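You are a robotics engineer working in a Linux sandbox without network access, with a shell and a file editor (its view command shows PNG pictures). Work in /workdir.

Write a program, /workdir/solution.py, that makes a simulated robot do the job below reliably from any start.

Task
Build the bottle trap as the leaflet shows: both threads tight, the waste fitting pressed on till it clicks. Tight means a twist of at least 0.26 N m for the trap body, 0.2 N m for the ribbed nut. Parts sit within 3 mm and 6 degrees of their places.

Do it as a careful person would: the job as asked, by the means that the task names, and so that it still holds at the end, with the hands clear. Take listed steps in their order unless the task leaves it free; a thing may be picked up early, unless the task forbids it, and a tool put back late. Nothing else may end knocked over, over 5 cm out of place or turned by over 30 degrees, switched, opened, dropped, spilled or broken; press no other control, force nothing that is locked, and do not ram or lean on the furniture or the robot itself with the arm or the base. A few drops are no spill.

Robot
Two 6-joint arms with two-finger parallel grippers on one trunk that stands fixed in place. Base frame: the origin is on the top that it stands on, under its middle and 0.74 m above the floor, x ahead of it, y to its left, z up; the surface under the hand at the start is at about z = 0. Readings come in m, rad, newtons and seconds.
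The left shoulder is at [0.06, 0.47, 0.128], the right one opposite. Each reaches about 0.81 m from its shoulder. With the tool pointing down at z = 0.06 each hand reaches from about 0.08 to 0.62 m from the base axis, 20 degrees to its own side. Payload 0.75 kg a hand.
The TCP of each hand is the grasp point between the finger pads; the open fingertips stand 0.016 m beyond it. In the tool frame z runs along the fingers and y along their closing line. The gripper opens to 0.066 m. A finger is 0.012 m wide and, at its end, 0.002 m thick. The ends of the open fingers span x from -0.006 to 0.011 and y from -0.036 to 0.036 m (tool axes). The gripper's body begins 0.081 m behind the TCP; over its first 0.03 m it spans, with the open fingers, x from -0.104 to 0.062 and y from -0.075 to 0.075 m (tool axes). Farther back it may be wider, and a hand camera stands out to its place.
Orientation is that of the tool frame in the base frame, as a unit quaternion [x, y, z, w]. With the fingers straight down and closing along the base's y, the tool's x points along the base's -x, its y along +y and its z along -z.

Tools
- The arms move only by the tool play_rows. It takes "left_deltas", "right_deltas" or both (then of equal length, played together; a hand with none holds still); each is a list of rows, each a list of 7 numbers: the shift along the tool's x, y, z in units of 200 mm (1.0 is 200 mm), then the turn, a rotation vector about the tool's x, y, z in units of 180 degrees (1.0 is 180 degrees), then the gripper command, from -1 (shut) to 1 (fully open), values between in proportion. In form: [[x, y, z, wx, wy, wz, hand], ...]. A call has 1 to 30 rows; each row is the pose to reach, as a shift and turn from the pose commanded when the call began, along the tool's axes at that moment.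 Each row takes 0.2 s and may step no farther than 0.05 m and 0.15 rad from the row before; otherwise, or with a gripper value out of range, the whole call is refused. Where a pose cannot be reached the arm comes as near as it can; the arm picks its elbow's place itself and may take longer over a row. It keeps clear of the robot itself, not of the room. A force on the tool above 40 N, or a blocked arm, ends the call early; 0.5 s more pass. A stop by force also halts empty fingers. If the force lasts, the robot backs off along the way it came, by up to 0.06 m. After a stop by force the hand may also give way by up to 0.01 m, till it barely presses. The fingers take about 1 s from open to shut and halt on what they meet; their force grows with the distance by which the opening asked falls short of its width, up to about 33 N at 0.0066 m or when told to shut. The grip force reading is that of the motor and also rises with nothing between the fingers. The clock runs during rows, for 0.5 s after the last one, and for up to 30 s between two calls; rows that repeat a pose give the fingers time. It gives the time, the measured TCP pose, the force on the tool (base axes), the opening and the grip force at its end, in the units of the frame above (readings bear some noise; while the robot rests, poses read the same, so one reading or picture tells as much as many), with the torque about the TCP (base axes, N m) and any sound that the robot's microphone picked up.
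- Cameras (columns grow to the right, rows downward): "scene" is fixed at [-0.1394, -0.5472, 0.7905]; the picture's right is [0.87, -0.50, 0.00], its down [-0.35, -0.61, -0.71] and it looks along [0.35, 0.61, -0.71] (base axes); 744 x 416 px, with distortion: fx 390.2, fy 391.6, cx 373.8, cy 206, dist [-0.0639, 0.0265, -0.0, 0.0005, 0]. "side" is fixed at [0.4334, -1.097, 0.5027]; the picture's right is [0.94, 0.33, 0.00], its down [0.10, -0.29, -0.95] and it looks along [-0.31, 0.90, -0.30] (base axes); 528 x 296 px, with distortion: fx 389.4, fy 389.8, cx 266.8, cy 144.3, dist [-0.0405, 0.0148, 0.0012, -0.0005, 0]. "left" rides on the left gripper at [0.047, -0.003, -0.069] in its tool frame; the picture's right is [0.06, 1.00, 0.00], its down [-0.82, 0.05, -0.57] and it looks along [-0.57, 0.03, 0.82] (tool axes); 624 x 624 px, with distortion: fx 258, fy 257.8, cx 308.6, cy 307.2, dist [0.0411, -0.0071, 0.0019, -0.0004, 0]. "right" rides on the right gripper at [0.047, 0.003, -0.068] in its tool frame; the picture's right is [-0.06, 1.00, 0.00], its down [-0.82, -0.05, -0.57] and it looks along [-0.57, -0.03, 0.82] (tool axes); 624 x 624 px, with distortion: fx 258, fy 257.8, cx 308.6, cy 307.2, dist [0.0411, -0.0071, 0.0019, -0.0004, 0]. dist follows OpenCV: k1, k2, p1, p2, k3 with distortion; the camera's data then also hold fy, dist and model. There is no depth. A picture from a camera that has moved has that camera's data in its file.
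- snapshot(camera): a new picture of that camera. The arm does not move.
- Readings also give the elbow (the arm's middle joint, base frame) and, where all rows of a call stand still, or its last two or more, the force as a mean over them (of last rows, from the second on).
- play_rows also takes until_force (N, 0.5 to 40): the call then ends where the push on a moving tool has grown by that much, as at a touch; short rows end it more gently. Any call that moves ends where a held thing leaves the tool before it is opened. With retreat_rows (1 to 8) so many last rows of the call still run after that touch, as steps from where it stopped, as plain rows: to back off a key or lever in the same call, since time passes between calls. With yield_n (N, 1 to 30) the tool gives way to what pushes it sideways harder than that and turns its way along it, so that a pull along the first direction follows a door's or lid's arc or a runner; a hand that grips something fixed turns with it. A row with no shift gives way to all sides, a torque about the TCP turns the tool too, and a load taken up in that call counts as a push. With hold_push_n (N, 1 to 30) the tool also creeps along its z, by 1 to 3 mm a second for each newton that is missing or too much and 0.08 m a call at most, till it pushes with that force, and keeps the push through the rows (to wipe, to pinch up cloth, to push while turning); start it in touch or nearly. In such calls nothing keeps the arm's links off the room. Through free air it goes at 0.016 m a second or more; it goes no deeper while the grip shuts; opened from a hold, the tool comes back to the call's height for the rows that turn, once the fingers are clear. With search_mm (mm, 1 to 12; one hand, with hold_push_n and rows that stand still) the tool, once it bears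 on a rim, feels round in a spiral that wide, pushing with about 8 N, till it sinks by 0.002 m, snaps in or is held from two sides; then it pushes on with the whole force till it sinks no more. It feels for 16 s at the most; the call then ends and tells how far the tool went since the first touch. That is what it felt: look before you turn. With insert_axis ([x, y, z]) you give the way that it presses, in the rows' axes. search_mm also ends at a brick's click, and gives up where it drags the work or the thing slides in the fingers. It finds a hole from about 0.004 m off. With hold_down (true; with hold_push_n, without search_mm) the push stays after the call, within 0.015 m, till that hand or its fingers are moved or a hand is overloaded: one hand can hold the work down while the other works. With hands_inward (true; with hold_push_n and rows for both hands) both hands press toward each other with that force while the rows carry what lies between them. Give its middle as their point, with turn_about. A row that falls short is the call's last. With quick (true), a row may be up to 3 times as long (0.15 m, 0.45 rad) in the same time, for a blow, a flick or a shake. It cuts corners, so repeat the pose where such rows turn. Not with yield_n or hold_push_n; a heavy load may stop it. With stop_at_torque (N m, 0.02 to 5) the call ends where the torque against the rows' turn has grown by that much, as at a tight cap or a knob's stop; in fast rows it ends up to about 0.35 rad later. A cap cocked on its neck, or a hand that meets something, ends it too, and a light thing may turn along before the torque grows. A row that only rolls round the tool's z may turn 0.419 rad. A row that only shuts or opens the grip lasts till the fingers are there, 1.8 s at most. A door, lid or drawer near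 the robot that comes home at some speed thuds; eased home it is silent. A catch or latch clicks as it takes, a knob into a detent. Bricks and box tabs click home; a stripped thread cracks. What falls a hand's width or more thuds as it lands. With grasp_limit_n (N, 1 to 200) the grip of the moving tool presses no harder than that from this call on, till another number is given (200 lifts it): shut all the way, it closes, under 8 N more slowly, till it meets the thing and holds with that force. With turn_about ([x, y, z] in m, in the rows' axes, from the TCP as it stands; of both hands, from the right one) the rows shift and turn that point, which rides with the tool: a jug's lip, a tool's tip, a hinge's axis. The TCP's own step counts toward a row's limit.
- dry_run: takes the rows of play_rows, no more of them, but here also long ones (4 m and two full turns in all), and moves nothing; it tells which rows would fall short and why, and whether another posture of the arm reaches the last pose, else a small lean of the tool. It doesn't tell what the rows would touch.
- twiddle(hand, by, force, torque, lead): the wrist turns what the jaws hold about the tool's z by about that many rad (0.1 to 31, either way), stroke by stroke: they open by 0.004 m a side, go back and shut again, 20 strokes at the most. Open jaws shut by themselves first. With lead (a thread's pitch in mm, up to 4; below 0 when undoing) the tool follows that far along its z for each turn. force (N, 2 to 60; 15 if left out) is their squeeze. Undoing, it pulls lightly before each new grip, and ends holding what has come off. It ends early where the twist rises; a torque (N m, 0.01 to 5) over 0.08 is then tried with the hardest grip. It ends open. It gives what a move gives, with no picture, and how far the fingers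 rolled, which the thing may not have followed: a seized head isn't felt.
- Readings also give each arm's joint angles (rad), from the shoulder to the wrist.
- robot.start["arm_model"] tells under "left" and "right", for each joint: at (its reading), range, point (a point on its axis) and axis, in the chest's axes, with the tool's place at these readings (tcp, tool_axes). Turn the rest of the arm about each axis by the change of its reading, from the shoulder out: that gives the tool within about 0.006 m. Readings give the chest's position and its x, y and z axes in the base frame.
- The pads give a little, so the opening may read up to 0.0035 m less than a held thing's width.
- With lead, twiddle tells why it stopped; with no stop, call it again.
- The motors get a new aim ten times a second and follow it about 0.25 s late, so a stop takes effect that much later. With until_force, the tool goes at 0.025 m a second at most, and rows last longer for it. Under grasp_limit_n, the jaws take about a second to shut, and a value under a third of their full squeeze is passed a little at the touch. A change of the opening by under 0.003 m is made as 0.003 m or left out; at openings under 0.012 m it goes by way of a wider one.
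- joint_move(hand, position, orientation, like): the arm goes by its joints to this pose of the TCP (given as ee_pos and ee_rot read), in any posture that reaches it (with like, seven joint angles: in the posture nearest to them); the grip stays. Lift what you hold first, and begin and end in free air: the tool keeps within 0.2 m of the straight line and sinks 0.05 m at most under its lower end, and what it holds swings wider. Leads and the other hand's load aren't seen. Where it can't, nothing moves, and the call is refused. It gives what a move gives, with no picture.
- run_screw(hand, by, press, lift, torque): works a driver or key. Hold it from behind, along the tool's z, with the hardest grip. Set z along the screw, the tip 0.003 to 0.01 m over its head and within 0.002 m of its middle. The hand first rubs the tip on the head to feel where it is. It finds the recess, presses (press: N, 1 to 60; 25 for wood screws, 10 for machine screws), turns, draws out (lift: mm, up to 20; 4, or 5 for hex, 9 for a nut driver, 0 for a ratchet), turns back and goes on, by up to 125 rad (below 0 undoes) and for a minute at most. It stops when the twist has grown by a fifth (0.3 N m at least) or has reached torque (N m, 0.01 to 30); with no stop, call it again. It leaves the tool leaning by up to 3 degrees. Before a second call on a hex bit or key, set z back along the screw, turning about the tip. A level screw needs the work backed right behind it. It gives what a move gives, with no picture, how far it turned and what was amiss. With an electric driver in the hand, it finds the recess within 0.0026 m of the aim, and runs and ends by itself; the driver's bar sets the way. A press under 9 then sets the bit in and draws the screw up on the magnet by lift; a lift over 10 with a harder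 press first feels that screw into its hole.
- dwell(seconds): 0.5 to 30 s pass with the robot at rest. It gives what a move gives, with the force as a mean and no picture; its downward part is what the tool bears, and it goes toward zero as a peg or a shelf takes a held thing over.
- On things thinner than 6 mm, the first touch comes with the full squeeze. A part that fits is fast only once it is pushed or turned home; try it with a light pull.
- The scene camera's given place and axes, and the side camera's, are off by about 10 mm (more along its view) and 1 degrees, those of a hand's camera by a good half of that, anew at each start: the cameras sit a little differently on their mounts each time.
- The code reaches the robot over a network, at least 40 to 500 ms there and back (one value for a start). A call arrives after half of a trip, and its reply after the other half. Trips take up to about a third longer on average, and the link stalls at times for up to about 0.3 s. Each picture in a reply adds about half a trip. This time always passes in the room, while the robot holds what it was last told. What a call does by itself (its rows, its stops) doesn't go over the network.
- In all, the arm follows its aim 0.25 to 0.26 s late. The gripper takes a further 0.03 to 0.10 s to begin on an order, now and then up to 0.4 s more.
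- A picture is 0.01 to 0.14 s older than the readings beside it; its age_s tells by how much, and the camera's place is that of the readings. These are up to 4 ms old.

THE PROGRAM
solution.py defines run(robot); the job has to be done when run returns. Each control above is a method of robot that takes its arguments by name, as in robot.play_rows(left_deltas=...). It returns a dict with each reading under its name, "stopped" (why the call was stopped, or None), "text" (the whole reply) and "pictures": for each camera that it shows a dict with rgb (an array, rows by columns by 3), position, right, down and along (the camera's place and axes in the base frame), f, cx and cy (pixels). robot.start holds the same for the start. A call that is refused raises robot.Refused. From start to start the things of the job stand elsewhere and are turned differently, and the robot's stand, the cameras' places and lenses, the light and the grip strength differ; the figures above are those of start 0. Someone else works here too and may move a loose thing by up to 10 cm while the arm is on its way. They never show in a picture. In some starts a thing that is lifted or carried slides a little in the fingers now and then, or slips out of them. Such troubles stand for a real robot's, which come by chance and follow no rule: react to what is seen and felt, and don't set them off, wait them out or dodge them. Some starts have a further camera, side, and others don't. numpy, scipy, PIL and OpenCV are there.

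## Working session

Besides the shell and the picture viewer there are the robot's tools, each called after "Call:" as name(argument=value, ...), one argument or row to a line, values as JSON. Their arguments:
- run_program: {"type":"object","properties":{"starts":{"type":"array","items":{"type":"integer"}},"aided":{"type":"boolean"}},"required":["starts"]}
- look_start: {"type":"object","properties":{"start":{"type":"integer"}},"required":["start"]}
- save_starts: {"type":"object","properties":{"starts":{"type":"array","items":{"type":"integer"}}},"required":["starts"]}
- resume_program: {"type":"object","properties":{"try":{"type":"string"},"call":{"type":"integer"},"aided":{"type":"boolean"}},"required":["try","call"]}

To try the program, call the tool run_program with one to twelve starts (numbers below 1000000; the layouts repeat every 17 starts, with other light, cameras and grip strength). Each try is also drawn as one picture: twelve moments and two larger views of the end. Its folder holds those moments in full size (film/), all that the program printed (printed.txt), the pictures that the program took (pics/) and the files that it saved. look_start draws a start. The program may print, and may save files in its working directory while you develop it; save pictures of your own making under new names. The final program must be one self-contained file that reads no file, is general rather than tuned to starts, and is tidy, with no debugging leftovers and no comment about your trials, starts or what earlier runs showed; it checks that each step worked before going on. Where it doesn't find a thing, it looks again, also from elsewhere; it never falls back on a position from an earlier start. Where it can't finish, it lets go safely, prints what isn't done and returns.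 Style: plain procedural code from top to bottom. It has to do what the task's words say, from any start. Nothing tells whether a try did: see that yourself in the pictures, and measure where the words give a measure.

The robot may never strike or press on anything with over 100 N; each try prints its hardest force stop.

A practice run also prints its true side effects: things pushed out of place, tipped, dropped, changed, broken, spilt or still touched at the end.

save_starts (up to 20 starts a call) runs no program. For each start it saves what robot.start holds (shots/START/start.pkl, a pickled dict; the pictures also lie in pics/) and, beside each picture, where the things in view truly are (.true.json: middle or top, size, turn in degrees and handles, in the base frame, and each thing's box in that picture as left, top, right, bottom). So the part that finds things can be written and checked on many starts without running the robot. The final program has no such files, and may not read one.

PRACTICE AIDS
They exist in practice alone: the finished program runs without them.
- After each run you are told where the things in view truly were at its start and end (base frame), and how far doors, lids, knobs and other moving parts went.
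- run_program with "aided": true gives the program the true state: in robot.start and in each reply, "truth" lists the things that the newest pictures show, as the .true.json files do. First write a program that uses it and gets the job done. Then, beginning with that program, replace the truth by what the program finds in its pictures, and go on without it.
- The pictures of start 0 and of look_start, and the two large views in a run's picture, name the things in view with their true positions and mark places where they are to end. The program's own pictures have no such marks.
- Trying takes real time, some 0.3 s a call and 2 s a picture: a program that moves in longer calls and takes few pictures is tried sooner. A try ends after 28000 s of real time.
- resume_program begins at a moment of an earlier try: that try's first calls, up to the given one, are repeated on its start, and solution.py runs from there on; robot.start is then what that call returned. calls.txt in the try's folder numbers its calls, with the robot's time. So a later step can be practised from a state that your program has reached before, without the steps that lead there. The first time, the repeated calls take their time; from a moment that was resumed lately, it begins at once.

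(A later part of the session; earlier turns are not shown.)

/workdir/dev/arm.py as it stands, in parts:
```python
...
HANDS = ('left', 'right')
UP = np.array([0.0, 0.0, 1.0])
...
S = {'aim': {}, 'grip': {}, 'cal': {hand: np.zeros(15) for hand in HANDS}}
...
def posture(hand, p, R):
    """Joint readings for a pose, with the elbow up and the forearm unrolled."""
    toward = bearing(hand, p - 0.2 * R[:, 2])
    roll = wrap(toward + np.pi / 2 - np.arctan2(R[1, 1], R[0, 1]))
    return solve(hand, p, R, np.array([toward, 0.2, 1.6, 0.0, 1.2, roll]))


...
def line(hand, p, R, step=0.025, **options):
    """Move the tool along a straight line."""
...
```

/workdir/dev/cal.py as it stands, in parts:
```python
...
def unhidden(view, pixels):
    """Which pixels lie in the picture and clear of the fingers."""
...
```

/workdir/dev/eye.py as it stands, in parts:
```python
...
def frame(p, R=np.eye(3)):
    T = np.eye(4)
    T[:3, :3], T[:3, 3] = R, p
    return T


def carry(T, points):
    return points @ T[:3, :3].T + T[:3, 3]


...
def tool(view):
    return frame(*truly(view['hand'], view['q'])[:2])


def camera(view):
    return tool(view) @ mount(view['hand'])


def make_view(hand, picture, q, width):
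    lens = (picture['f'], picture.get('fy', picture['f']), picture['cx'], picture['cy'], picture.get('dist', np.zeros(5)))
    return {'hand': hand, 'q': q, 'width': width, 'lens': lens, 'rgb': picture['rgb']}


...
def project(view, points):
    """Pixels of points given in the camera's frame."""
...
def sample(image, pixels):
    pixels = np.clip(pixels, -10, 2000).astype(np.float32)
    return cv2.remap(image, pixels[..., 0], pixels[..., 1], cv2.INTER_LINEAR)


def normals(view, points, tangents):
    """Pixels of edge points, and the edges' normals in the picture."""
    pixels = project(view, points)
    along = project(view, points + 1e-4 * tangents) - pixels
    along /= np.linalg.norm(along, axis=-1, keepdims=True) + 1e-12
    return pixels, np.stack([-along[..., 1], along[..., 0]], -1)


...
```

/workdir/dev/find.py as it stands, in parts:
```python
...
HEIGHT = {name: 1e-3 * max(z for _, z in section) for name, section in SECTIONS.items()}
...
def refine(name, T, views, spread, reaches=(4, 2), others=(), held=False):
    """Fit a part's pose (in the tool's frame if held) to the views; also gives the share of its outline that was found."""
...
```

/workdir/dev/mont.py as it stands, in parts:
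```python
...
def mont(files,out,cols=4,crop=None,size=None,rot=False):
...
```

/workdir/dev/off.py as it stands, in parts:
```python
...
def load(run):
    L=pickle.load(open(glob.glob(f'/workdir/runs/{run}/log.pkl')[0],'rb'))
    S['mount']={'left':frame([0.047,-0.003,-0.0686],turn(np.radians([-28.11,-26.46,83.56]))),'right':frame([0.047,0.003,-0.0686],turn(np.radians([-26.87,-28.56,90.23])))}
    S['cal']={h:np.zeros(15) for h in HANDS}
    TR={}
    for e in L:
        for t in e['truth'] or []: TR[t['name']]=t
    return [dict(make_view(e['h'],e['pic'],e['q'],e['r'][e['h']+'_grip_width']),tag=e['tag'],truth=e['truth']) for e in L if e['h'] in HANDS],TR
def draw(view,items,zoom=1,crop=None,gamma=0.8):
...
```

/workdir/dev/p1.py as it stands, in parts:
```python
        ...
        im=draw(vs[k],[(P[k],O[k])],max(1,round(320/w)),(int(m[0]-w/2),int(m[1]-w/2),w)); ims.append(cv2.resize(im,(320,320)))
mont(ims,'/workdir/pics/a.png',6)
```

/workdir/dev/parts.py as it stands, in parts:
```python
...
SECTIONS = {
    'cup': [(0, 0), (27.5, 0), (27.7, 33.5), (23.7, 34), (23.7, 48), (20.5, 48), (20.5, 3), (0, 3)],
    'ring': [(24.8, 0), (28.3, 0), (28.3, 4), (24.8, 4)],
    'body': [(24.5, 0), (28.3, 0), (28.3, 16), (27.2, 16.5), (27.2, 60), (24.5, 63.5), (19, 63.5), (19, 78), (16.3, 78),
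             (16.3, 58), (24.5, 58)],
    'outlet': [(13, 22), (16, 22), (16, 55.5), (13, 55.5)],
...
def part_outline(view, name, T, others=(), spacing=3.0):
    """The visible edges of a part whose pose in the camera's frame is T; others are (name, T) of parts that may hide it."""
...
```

View /workdir/pics/b.png

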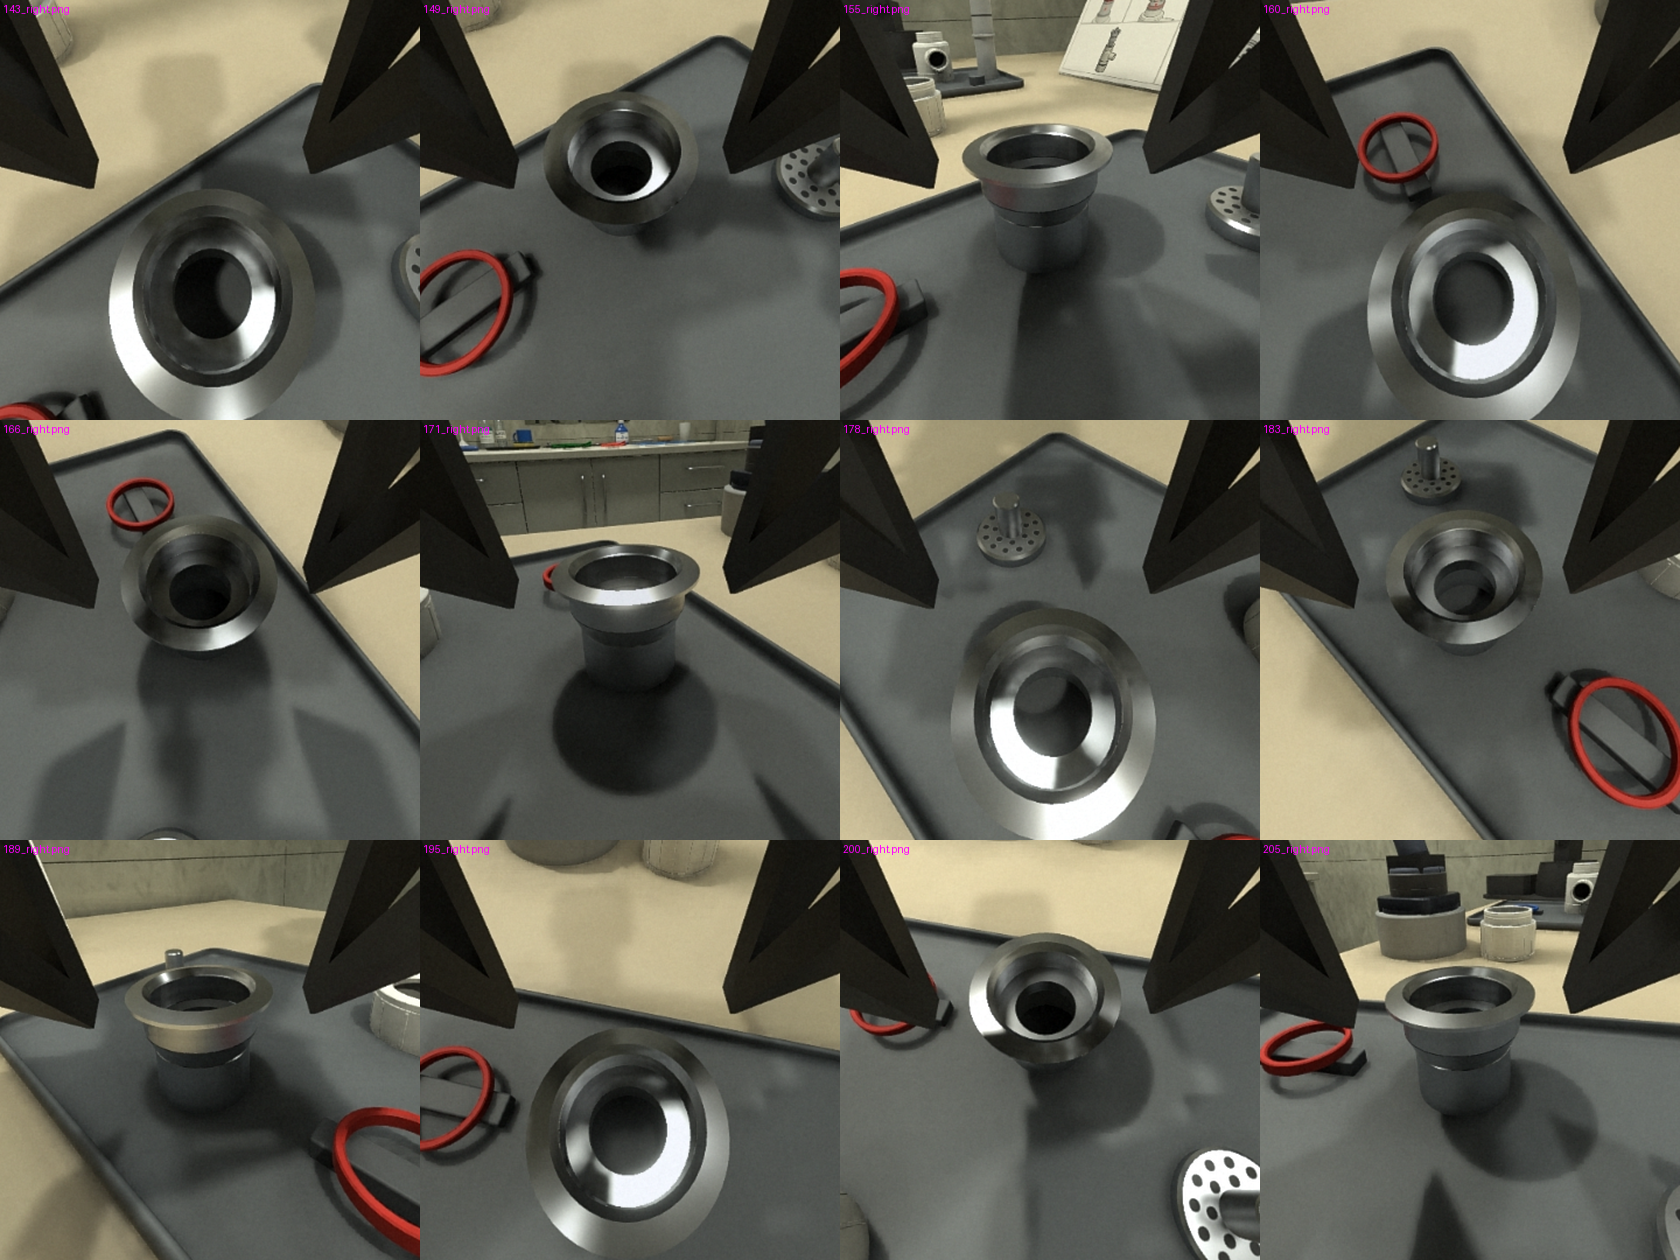

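View /workdir/pics/leaf.png

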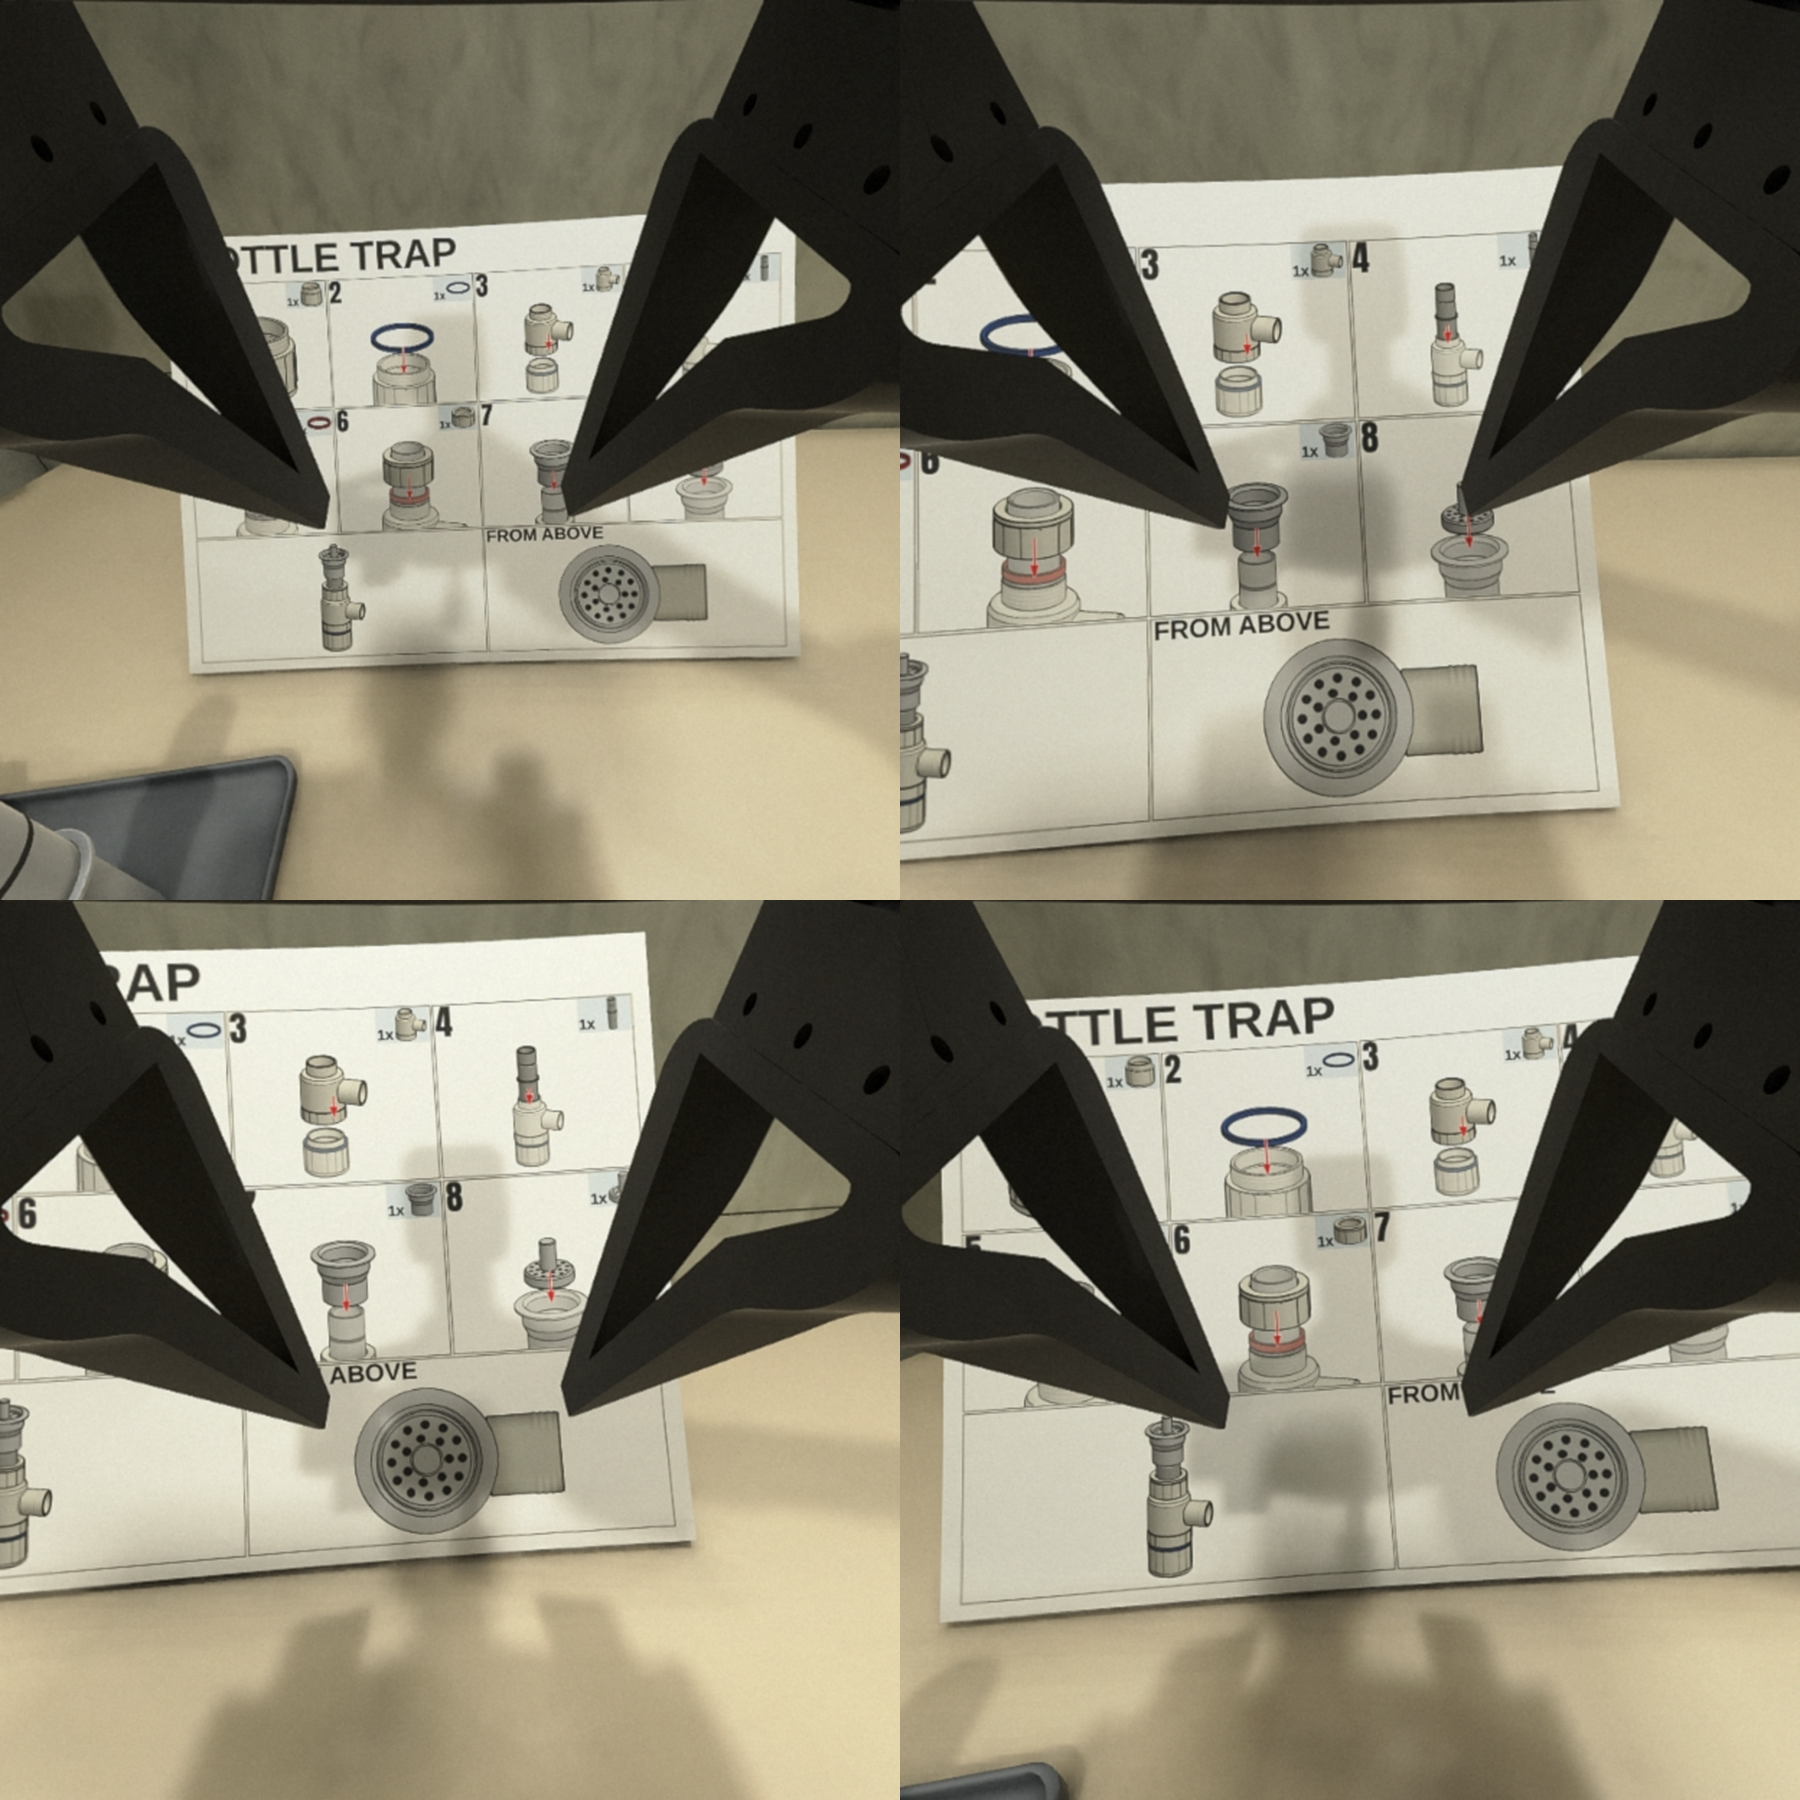

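```bash
cd /workdir; cat runs/014_start5/pics/136_left.json; cat > dev/base.py <<'E'
import sys
for f in ('arm','eye','cal','parts','find','room','off'):
    exec(open(f'/workdir/dev/{f}.py').read())
import json,os
from PIL import Image
D=np.radians
def mm(v): return np.round(np.array(v)*1000,1)
def from_pics(run,first,tag='survey'):
    s,_,tr=pickle.load(open(f'/workdir/runs/{run[:0]}{run}/state_{tag}.pkl','rb')); S.update(s)
    V=[]
    for f in sorted(glob.glob(f'/workdir/runs/{run}/pics/*.json')):
        b=os.path.basename(f); n=int(b[:3]); h=b[4:-5]
        if n<first or h not in HANDS: continue
        j=json.load(open(f)); j['rgb']=np.array(Image.open(f[:-4]+'png').convert('RGB'))
        T=frame(j['position'],Rotation.from_matrix(np.array([j['right'],j['down'],j['along']]).T).as_matrix())@np.linalg.inv(S['mount'][h])
        cal=S['cal'][h]; S['cal'][h]=np.zeros(15); q=posture(h,T[:3,3],T[:3,:3]); S['cal'][h]=cal
        V.append(dict(make_view(h,j,q,0.0659),n=n))
    return V,tr
E
cat > dev/r1.py <<'E'
exec(open('/workdir/dev/base.py').read())
out={}
for run in ('014_start5','014_start16'):
    V,tr=from_pics(run,130)
    if run=='014_start5':
        V+=pickle.load(open('/workdir/runs/015_start5/log.pkl','rb'))[0]
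    for name in SECTIONS:
        if name=='outlet': continue
        T=S['things'][name]; top=T[:3,3]+UP*HEIGHT[name]
        vs=[v for v in V if np.linalg.norm(tool(v)[:3,3]-top)<0.055]
        items=[]
        for v in vs:
            P,sh=refine(name,T,[v],[0.002,0.002,0.001,0,0,0.05*(name=='body')],(8,4,2))
            items.append((v,np.linalg.inv(camera(v))@P,sh,mm(P[:3,3]-T[:3,3])))
        print(run,name,len(vs),[round(i[2],2) for i in items],np.mean([i[3] for i in items],0) if items else '',np.std([i[3] for i in items],0) if items else '')
        for v,P,sh,_ in items:
            unhidden(v,np.zeros((1,2)))
            out.setdefault(name,[]).append((dict(rgb=v['rgb'],lens=v['lens'],free=v['free'],hand=v['hand']),P))
pickle.dump(out,open('/workdir/dev/closeups.pkl','wb'))
E
python3 dev/r1.py
```

```text
{"position": [0.0888, 0.0018, 0.1414], "right": [-0.3686, 0.9295, -0.0113], "down": [0.7505, 0.3048, 0.5864], "along": [0.5486, 0.2078, -0.81], "f": 258.0, "cx": 308.6, "cy": 307.2, "fy": 257.8, "dist": [0.0411, -0.0071, 0.0019, -0.0004, 0], "model": "radial", "age_s": 0.03}014_start5 cup 3 [0.54, 0.47, 0.57] [-0.13  0.17  0.87] [0.09 0.29 0.34]
014_start5 ring 4 [0.63, 0.76, 0.66, 0.52] [0.45 0.33 0.23] [0.5  0.29 0.18]
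014_start5 body 6 [0.66, 0.65, 0.68, 0.52, 0.67, 0.68] [0.58 0.65 0.  ] [0.69 0.69 0.75]
014_start5 tube 9 [0.52, 0.73, 0.67, 0.55, 0.73, 0.67, 0.49, 0.73, 0.69] [-0.02  0.14  0.14] [0.43 0.42 0.33]
014_start5 washer 6 [0.67, 0.71, 0.67, 0.7, 0.66, 0.67] [ 1.27 -0.08 -0.47] [0.51 0.3  0.24]
014_start5 nut 2 [0.7, 0.69] [ 0.35 -0.35  0.3 ] [0.15 0.15 0.2 ]
014_start5 fitting 12 [0.51, 0.52, 0.59, 0.48, 0.52, 0.6, 0.46, 0.54, 0.57, 0.46, 0.53, 0.62] [0.22 0.15 0.39] [0.16 0.12 0.14]
014_start5 strainer 10 [0.56, 0.59, 0.54, 0.57, 0.57, 0.59, 0.66, 0.55, 0.57, 0.54] [-0.49  0.15 -0.02] [0.26 0.26 0.33]
014_start16 cup 6 [0.55, 0.61, 0.42, 0.56, 0.56, 0.46] [ 0.18 -0.35  0.23] [0.79 0.47 0.41]
014_start16 ring 6 [0.74, 0.69, 0.76, 0.71, 0.52, 0.79] [ 0.48 -0.27 -0.02] [0.82 0.64 0.11]
014_start16 body 8 [0.73, 0.69, 0.64, 0.68, 0.64, 0.56, 0.67, 0.64] [ 0.2  -0.04  0.54] [0.85 0.91 0.69]
014_start16 tube 9 [0.5, 0.66, 0.64, 0.4, 0.66, 0.65, 0.4, 0.68, 0.69] [-0.1  -0.13  0.47] [0.41 0.67 0.37]
014_start16 washer 9 [0.66, 0.67, 0.66, 0.35, 0.66, 0.65, 0.7, 0.65, 0.65] [ 0.61 -0.93 -0.19] [0.38 0.47 0.35]
014_start16 nut 2 [0.69, 0.65] [ 0.4  -1.1   0.55] [0.1  0.   0.15]
014_start16 fitting 0 []  
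014_start16 strainer 0 []  
```

```bash
cd /workdir; cat > dev/r2.py <<'E'
exec(open('/workdir/dev/base.py').read())
import numpy as np
C=pickle.load(open('/workdir/dev/closeups.pkl','rb'))
def acc(name,items,z0,z1,r0=3,r1=32,st=0.2):
    rs=np.arange(r0,r1,st); zs=np.arange(z0,z1,st)
    A=np.radians(np.arange(0,360,4))
    tot=np.zeros((len(zs),len(rs)))
    for v,P in items:
        im=cv2.GaussianBlur(np.log(v['rgb'].astype(np.float32)+30),(0,0),0.6).mean(-1)
        gx,gy=cv2.Sobel(im,-1,1,0,ksize=1)/2,cv2.Sobel(im,-1,0,1,ksize=1)/2
        G=np.dstack([gx,gy,v['free'].astype(np.float32)])
        r,z,a=np.meshgrid(rs/1000,zs/1000,A,indexing='xy')
        pts=np.stack([r*np.cos(a),r*np.sin(a),z],-1); tan=np.stack([-np.sin(a),np.cos(a),0*a],-1)
        px,n=normals(v,carry(P,pts),tan@P[:3,:3].T)
        sh=px.shape
        def g(k): return sample(G,(px+k*n).reshape(sh[0],-1,2)).reshape(*sh[:-1],3)
        g0=g(0); s=np.abs((g0[...,:2]*n).sum(-1)); t=np.abs((g0[...,:2]*n[...,::-1]*[1,-1]).sum(-1))
        s1=np.maximum(np.abs((g(0.7)[...,:2]*n).sum(-1)),np.abs((g(-0.7)[...,:2]*n).sum(-1)))
        e=(s>s1)*(s>3*t)*s**2/(s**2+0.02**2)*(g0[...,2]>0.9)
        tot+=e.mean(-1)
    return rs,zs,tot/len(items)
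ims=[]
for name in sys.argv[1:]:
    H=HEIGHT[name]*1000
    rs,zs,tot=acc(name,C[name],max(-3,H-85) ,H+3,3 if name=='strainer' else 11)
    im=cv2.applyColorMap(np.uint8(np.clip(tot/tot.max(),0,1)**1.3*255),cv2.COLORMAP_INFERNO)
    Z=3; im=cv2.resize(im,None,fx=Z,fy=Z,interpolation=cv2.INTER_CUBIC)[::-1].copy()
    f=lambda r,z:(int(((r-rs[0])/0.2+0.5)*Z),int(im.shape[0]-((z-zs[0])/0.2+0.5)*Z))
    for r in range(5,32,5): cv2.putText(im,str(r),f(r-0.5,zs[0]+0.3),0,0.4,(255,255,255)); cv2.line(im,f(r,zs[0]+1),f(r,zs[0]+2),(255,255,255))
    for z in range(0,130,5): cv2.putText(im,str(z),f(rs[0],z),0,0.4,(255,255,255))
    cv2.polylines(im,[np.int32([f(*c) for c in SECTIONS[name]])],True,(0,200,0),1)
    ims.append(im)
    from scipy.ndimage import maximum_filter,gaussian_filter
    t=gaussian_filter(tot,0.7); pk=np.argwhere((t==maximum_filter(t,5))&(t>0.3*t.max()))
    print(name,[(round(rs[j],1),round(zs[i],1),round(t[i,j],2)) for i,j in sorted(pk,key=lambda k:-t[k[0],k[1]])[:16]])
h=max(i.shape[0] for i in ims)
cv2.imwrite('/workdir/pics/a.png',np.hstack([cv2.copyMakeBorder(i,h-i.shape[0],0,0,10,0) for i in ims]))
E
python3 dev/r2.py cup fitting strainer nut ring washer | sed 's/np.float64//g'
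```

```text
cup [((20.6), (47.8), (0.33)), ((20.6), (7.0), (0.27)), ((20.4), (8.0), (0.26)), ((21.0), (46.0), (0.26)), ((21.2), (49.4), (0.24)), ((20.8), (5.8), (0.23)), ((21.4), (48.4), (0.22)), ((21.6), (47.8), (0.22)), ((22.4), (45.2), (0.21)), ((20.4), (36.0), (0.21)), ((20.6), (38.0), (0.2)), ((24.4), (46.4), (0.19)), ((21.8), (46.6), (0.19)), ((23.4), (47.0), (0.19)), ((20.0), (10.6), (0.19)), ((27.2), (37.6), (0.18))]
fitting [((29.0), (46.0), (0.42)), ((22.4), (47.6), (0.41)), ((12.8), (31.6), (0.38)), ((20.4), (43.4), (0.29)), ((20.4), (31.6), (0.2)), ((20.8), (29.8), (0.17)), ((12.4), (34.0), (0.16)), ((12.0), (35.6), (0.14)), ((12.8), (23.8), (0.13)), ((19.6), (45.8), (0.13)), ((21.0), (41.0), (0.13))]
strainer [((19.6), (8.0), (0.26)), ((18.2), (9.8), (0.25)), ((5.8), (34.0), (0.22)), ((6.6), (33.2), (0.21)), ((18.6), (11.4), (0.2)), ((20.0), (2.2), (0.15)), ((17.8), (15.4), (0.14)), ((20.6), (4.4), (0.13)), ((20.4), (5.4), (0.13)), ((17.4), (17.0), (0.12)), ((17.2), (17.8), (0.12)), ((17.0), (18.6), (0.12)), ((6.4), (10.4), (0.12)), ((16.8), (19.8), (0.11)), ((21.0), (2.6), (0.11)), ((6.2), (30.4), (0.11))]
nut [((16.4), (25.8), (0.52)), ((24.6), (26.0), (0.44)), ((20.0), (1.0), (0.3)), ((17.6), (21.6), (0.18)), ((17.2), (27.4), (0.17)), ((19.0), (5.0), (0.16)), ((18.8), (6.0), (0.16)), ((18.6), (6.8), (0.16))]
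ring [((24.8), (3.2), (0.31)), ((24.8), (0.6), (0.28)), ((28.4), (3.8), (0.24)), ((26.2), (-1.0), (0.19)), ((28.8), (1.6), (0.17)), ((26.8), (-2.0), (0.17)), ((24.0), (6.0), (0.16)), ((25.4), (-1.6), (0.16)), ((23.2), (5.4), (0.16)), ((27.2), (-0.6), (0.15)), ((22.8), (6.2), (0.15)), ((27.6), (-3.0), (0.15)), ((26.0), (-3.0), (0.14)), ((25.0), (5.4), (0.14)), ((28.2), (-1.0), (0.12)), ((29.6), (-1.8), (0.12))]
washer [((16.6), (5.4), (0.37)), ((19.4), (5.8), (0.25)), ((16.6), (1.2), (0.25)), ((19.6), (1.2), (0.21)), ((17.6), (0.4), (0.19)), ((17.8), (-0.4), (0.19)), ((17.2), (6.6), (0.17)), ((19.0), (4.4), (0.17)), ((19.2), (-0.2), (0.17)), ((18.6), (-1.8), (0.16)), ((20.2), (3.8), (0.16)), ((18.4), (2.8), (0.14)), ((17.4), (2.8), (0.12)), ((14.6), (8.2), (0.12)), ((21.6), (-1.4), (0.12)), ((15.6), (8.8), (0.11))]
```

View /workdir/pics/a.png

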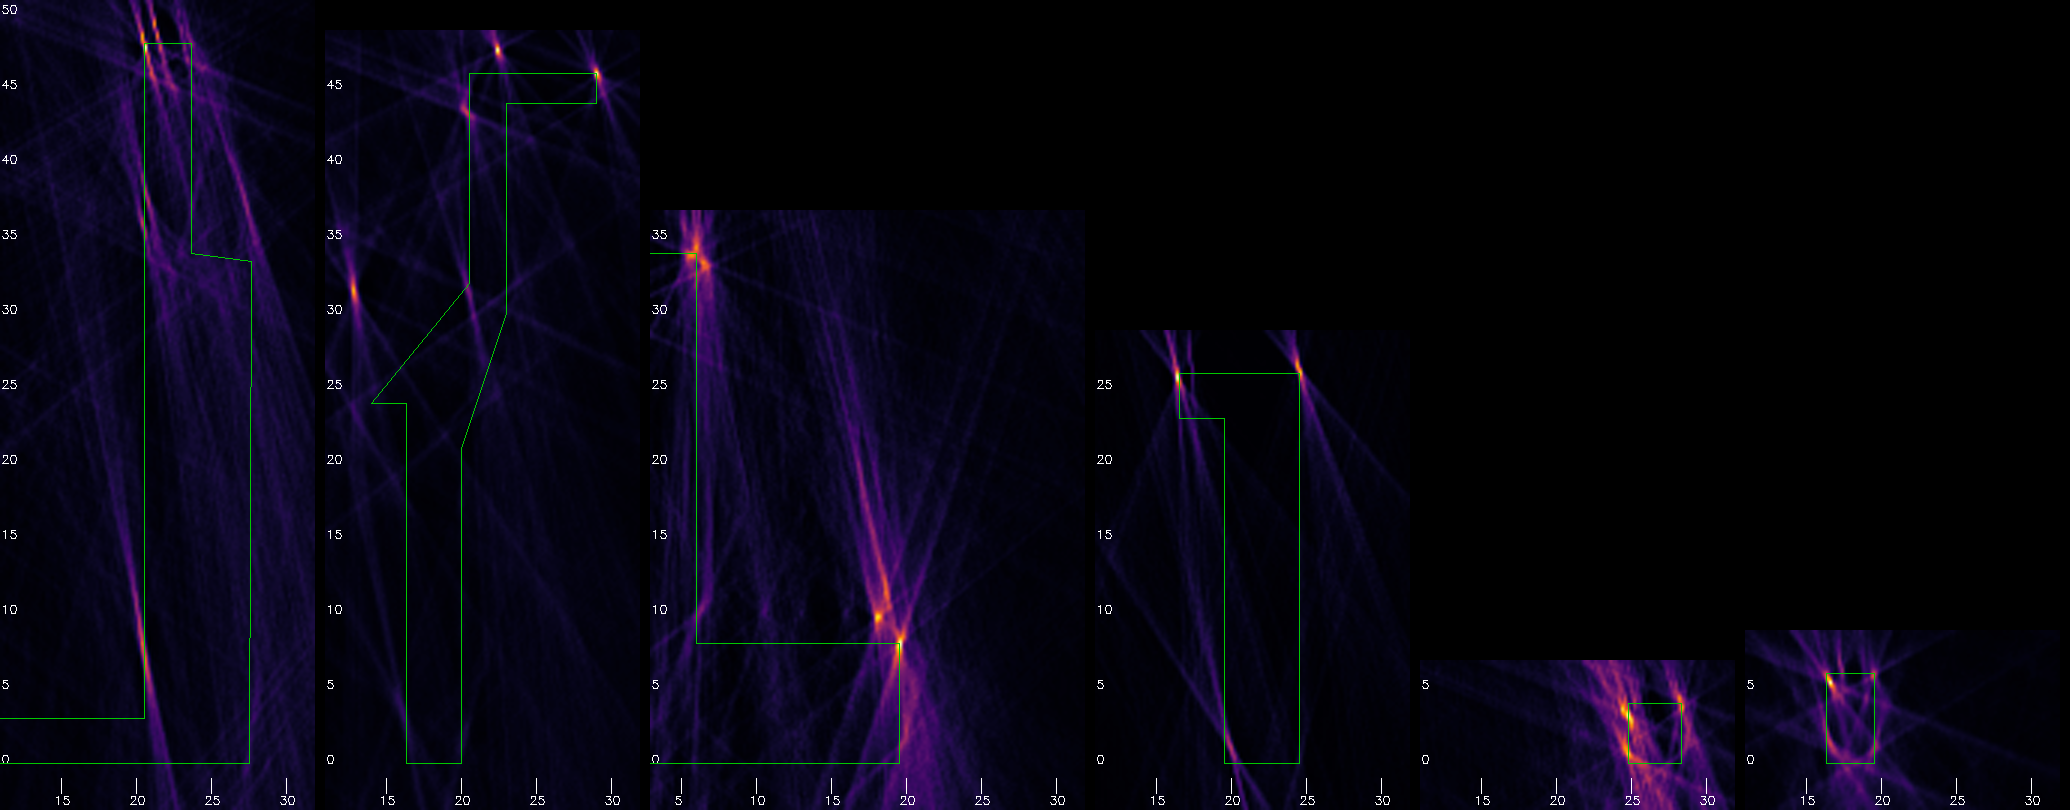

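```bash
cd /workdir; python3 - <<'E'
import re
s=open('dev/parts.py').read()
s=re.sub(r"    'fitting': .*\n","    'fitting': [(16.4, 0), (20, 0), (20, 20), (23, 28), (23, 42), (29, 44), (29, 44.4), (22.4, 46), (20.4, 42), (20.4, 30),\n                (12.8, 30), (12.8, 22), (16.4, 22)],\n",s)
s=re.sub(r"    'strainer': .*\n","    'strainer': [(0, 0), (19.5, 0), (19.5, 8), (18.2, 10), (6.5, 10), (6.5, 33), (5.7, 34), (0, 34)],\n",s)
open('dev/parts.py','w').write(s)
E
cat > dev/r3.py <<'E'
exec(open('/workdir/dev/base.py').read())
C=pickle.load(open('/workdir/dev/closeups.pkl','rb'))
name=sys.argv[1]; ims=[]
for k in eval(sys.argv[2]):
    v,P=C[name][k]; v['width']=0.066
    c=project(v,carry(P,UP*HEIGHT[name]/2)); w=int(sys.argv[3])
    crop=(int(c[0]-w/2),int(c[1]-w/2),w)
    for pts in ([],part_outline(v,name,P,spacing=6)[1]):
        ims.append(draw(v,[(P,pts)],640/w,crop,gamma=float(sys.argv[4]) if len(sys.argv)>4 else 1))
ims=ims[0::2]+ims[1::2]
mont(ims,'/workdir/pics/a.png',len(ims)//2,rot=True)
E
python3 dev/r3.py cup "(2,4,5)" 170 1.6
```

```text
(no output)
```

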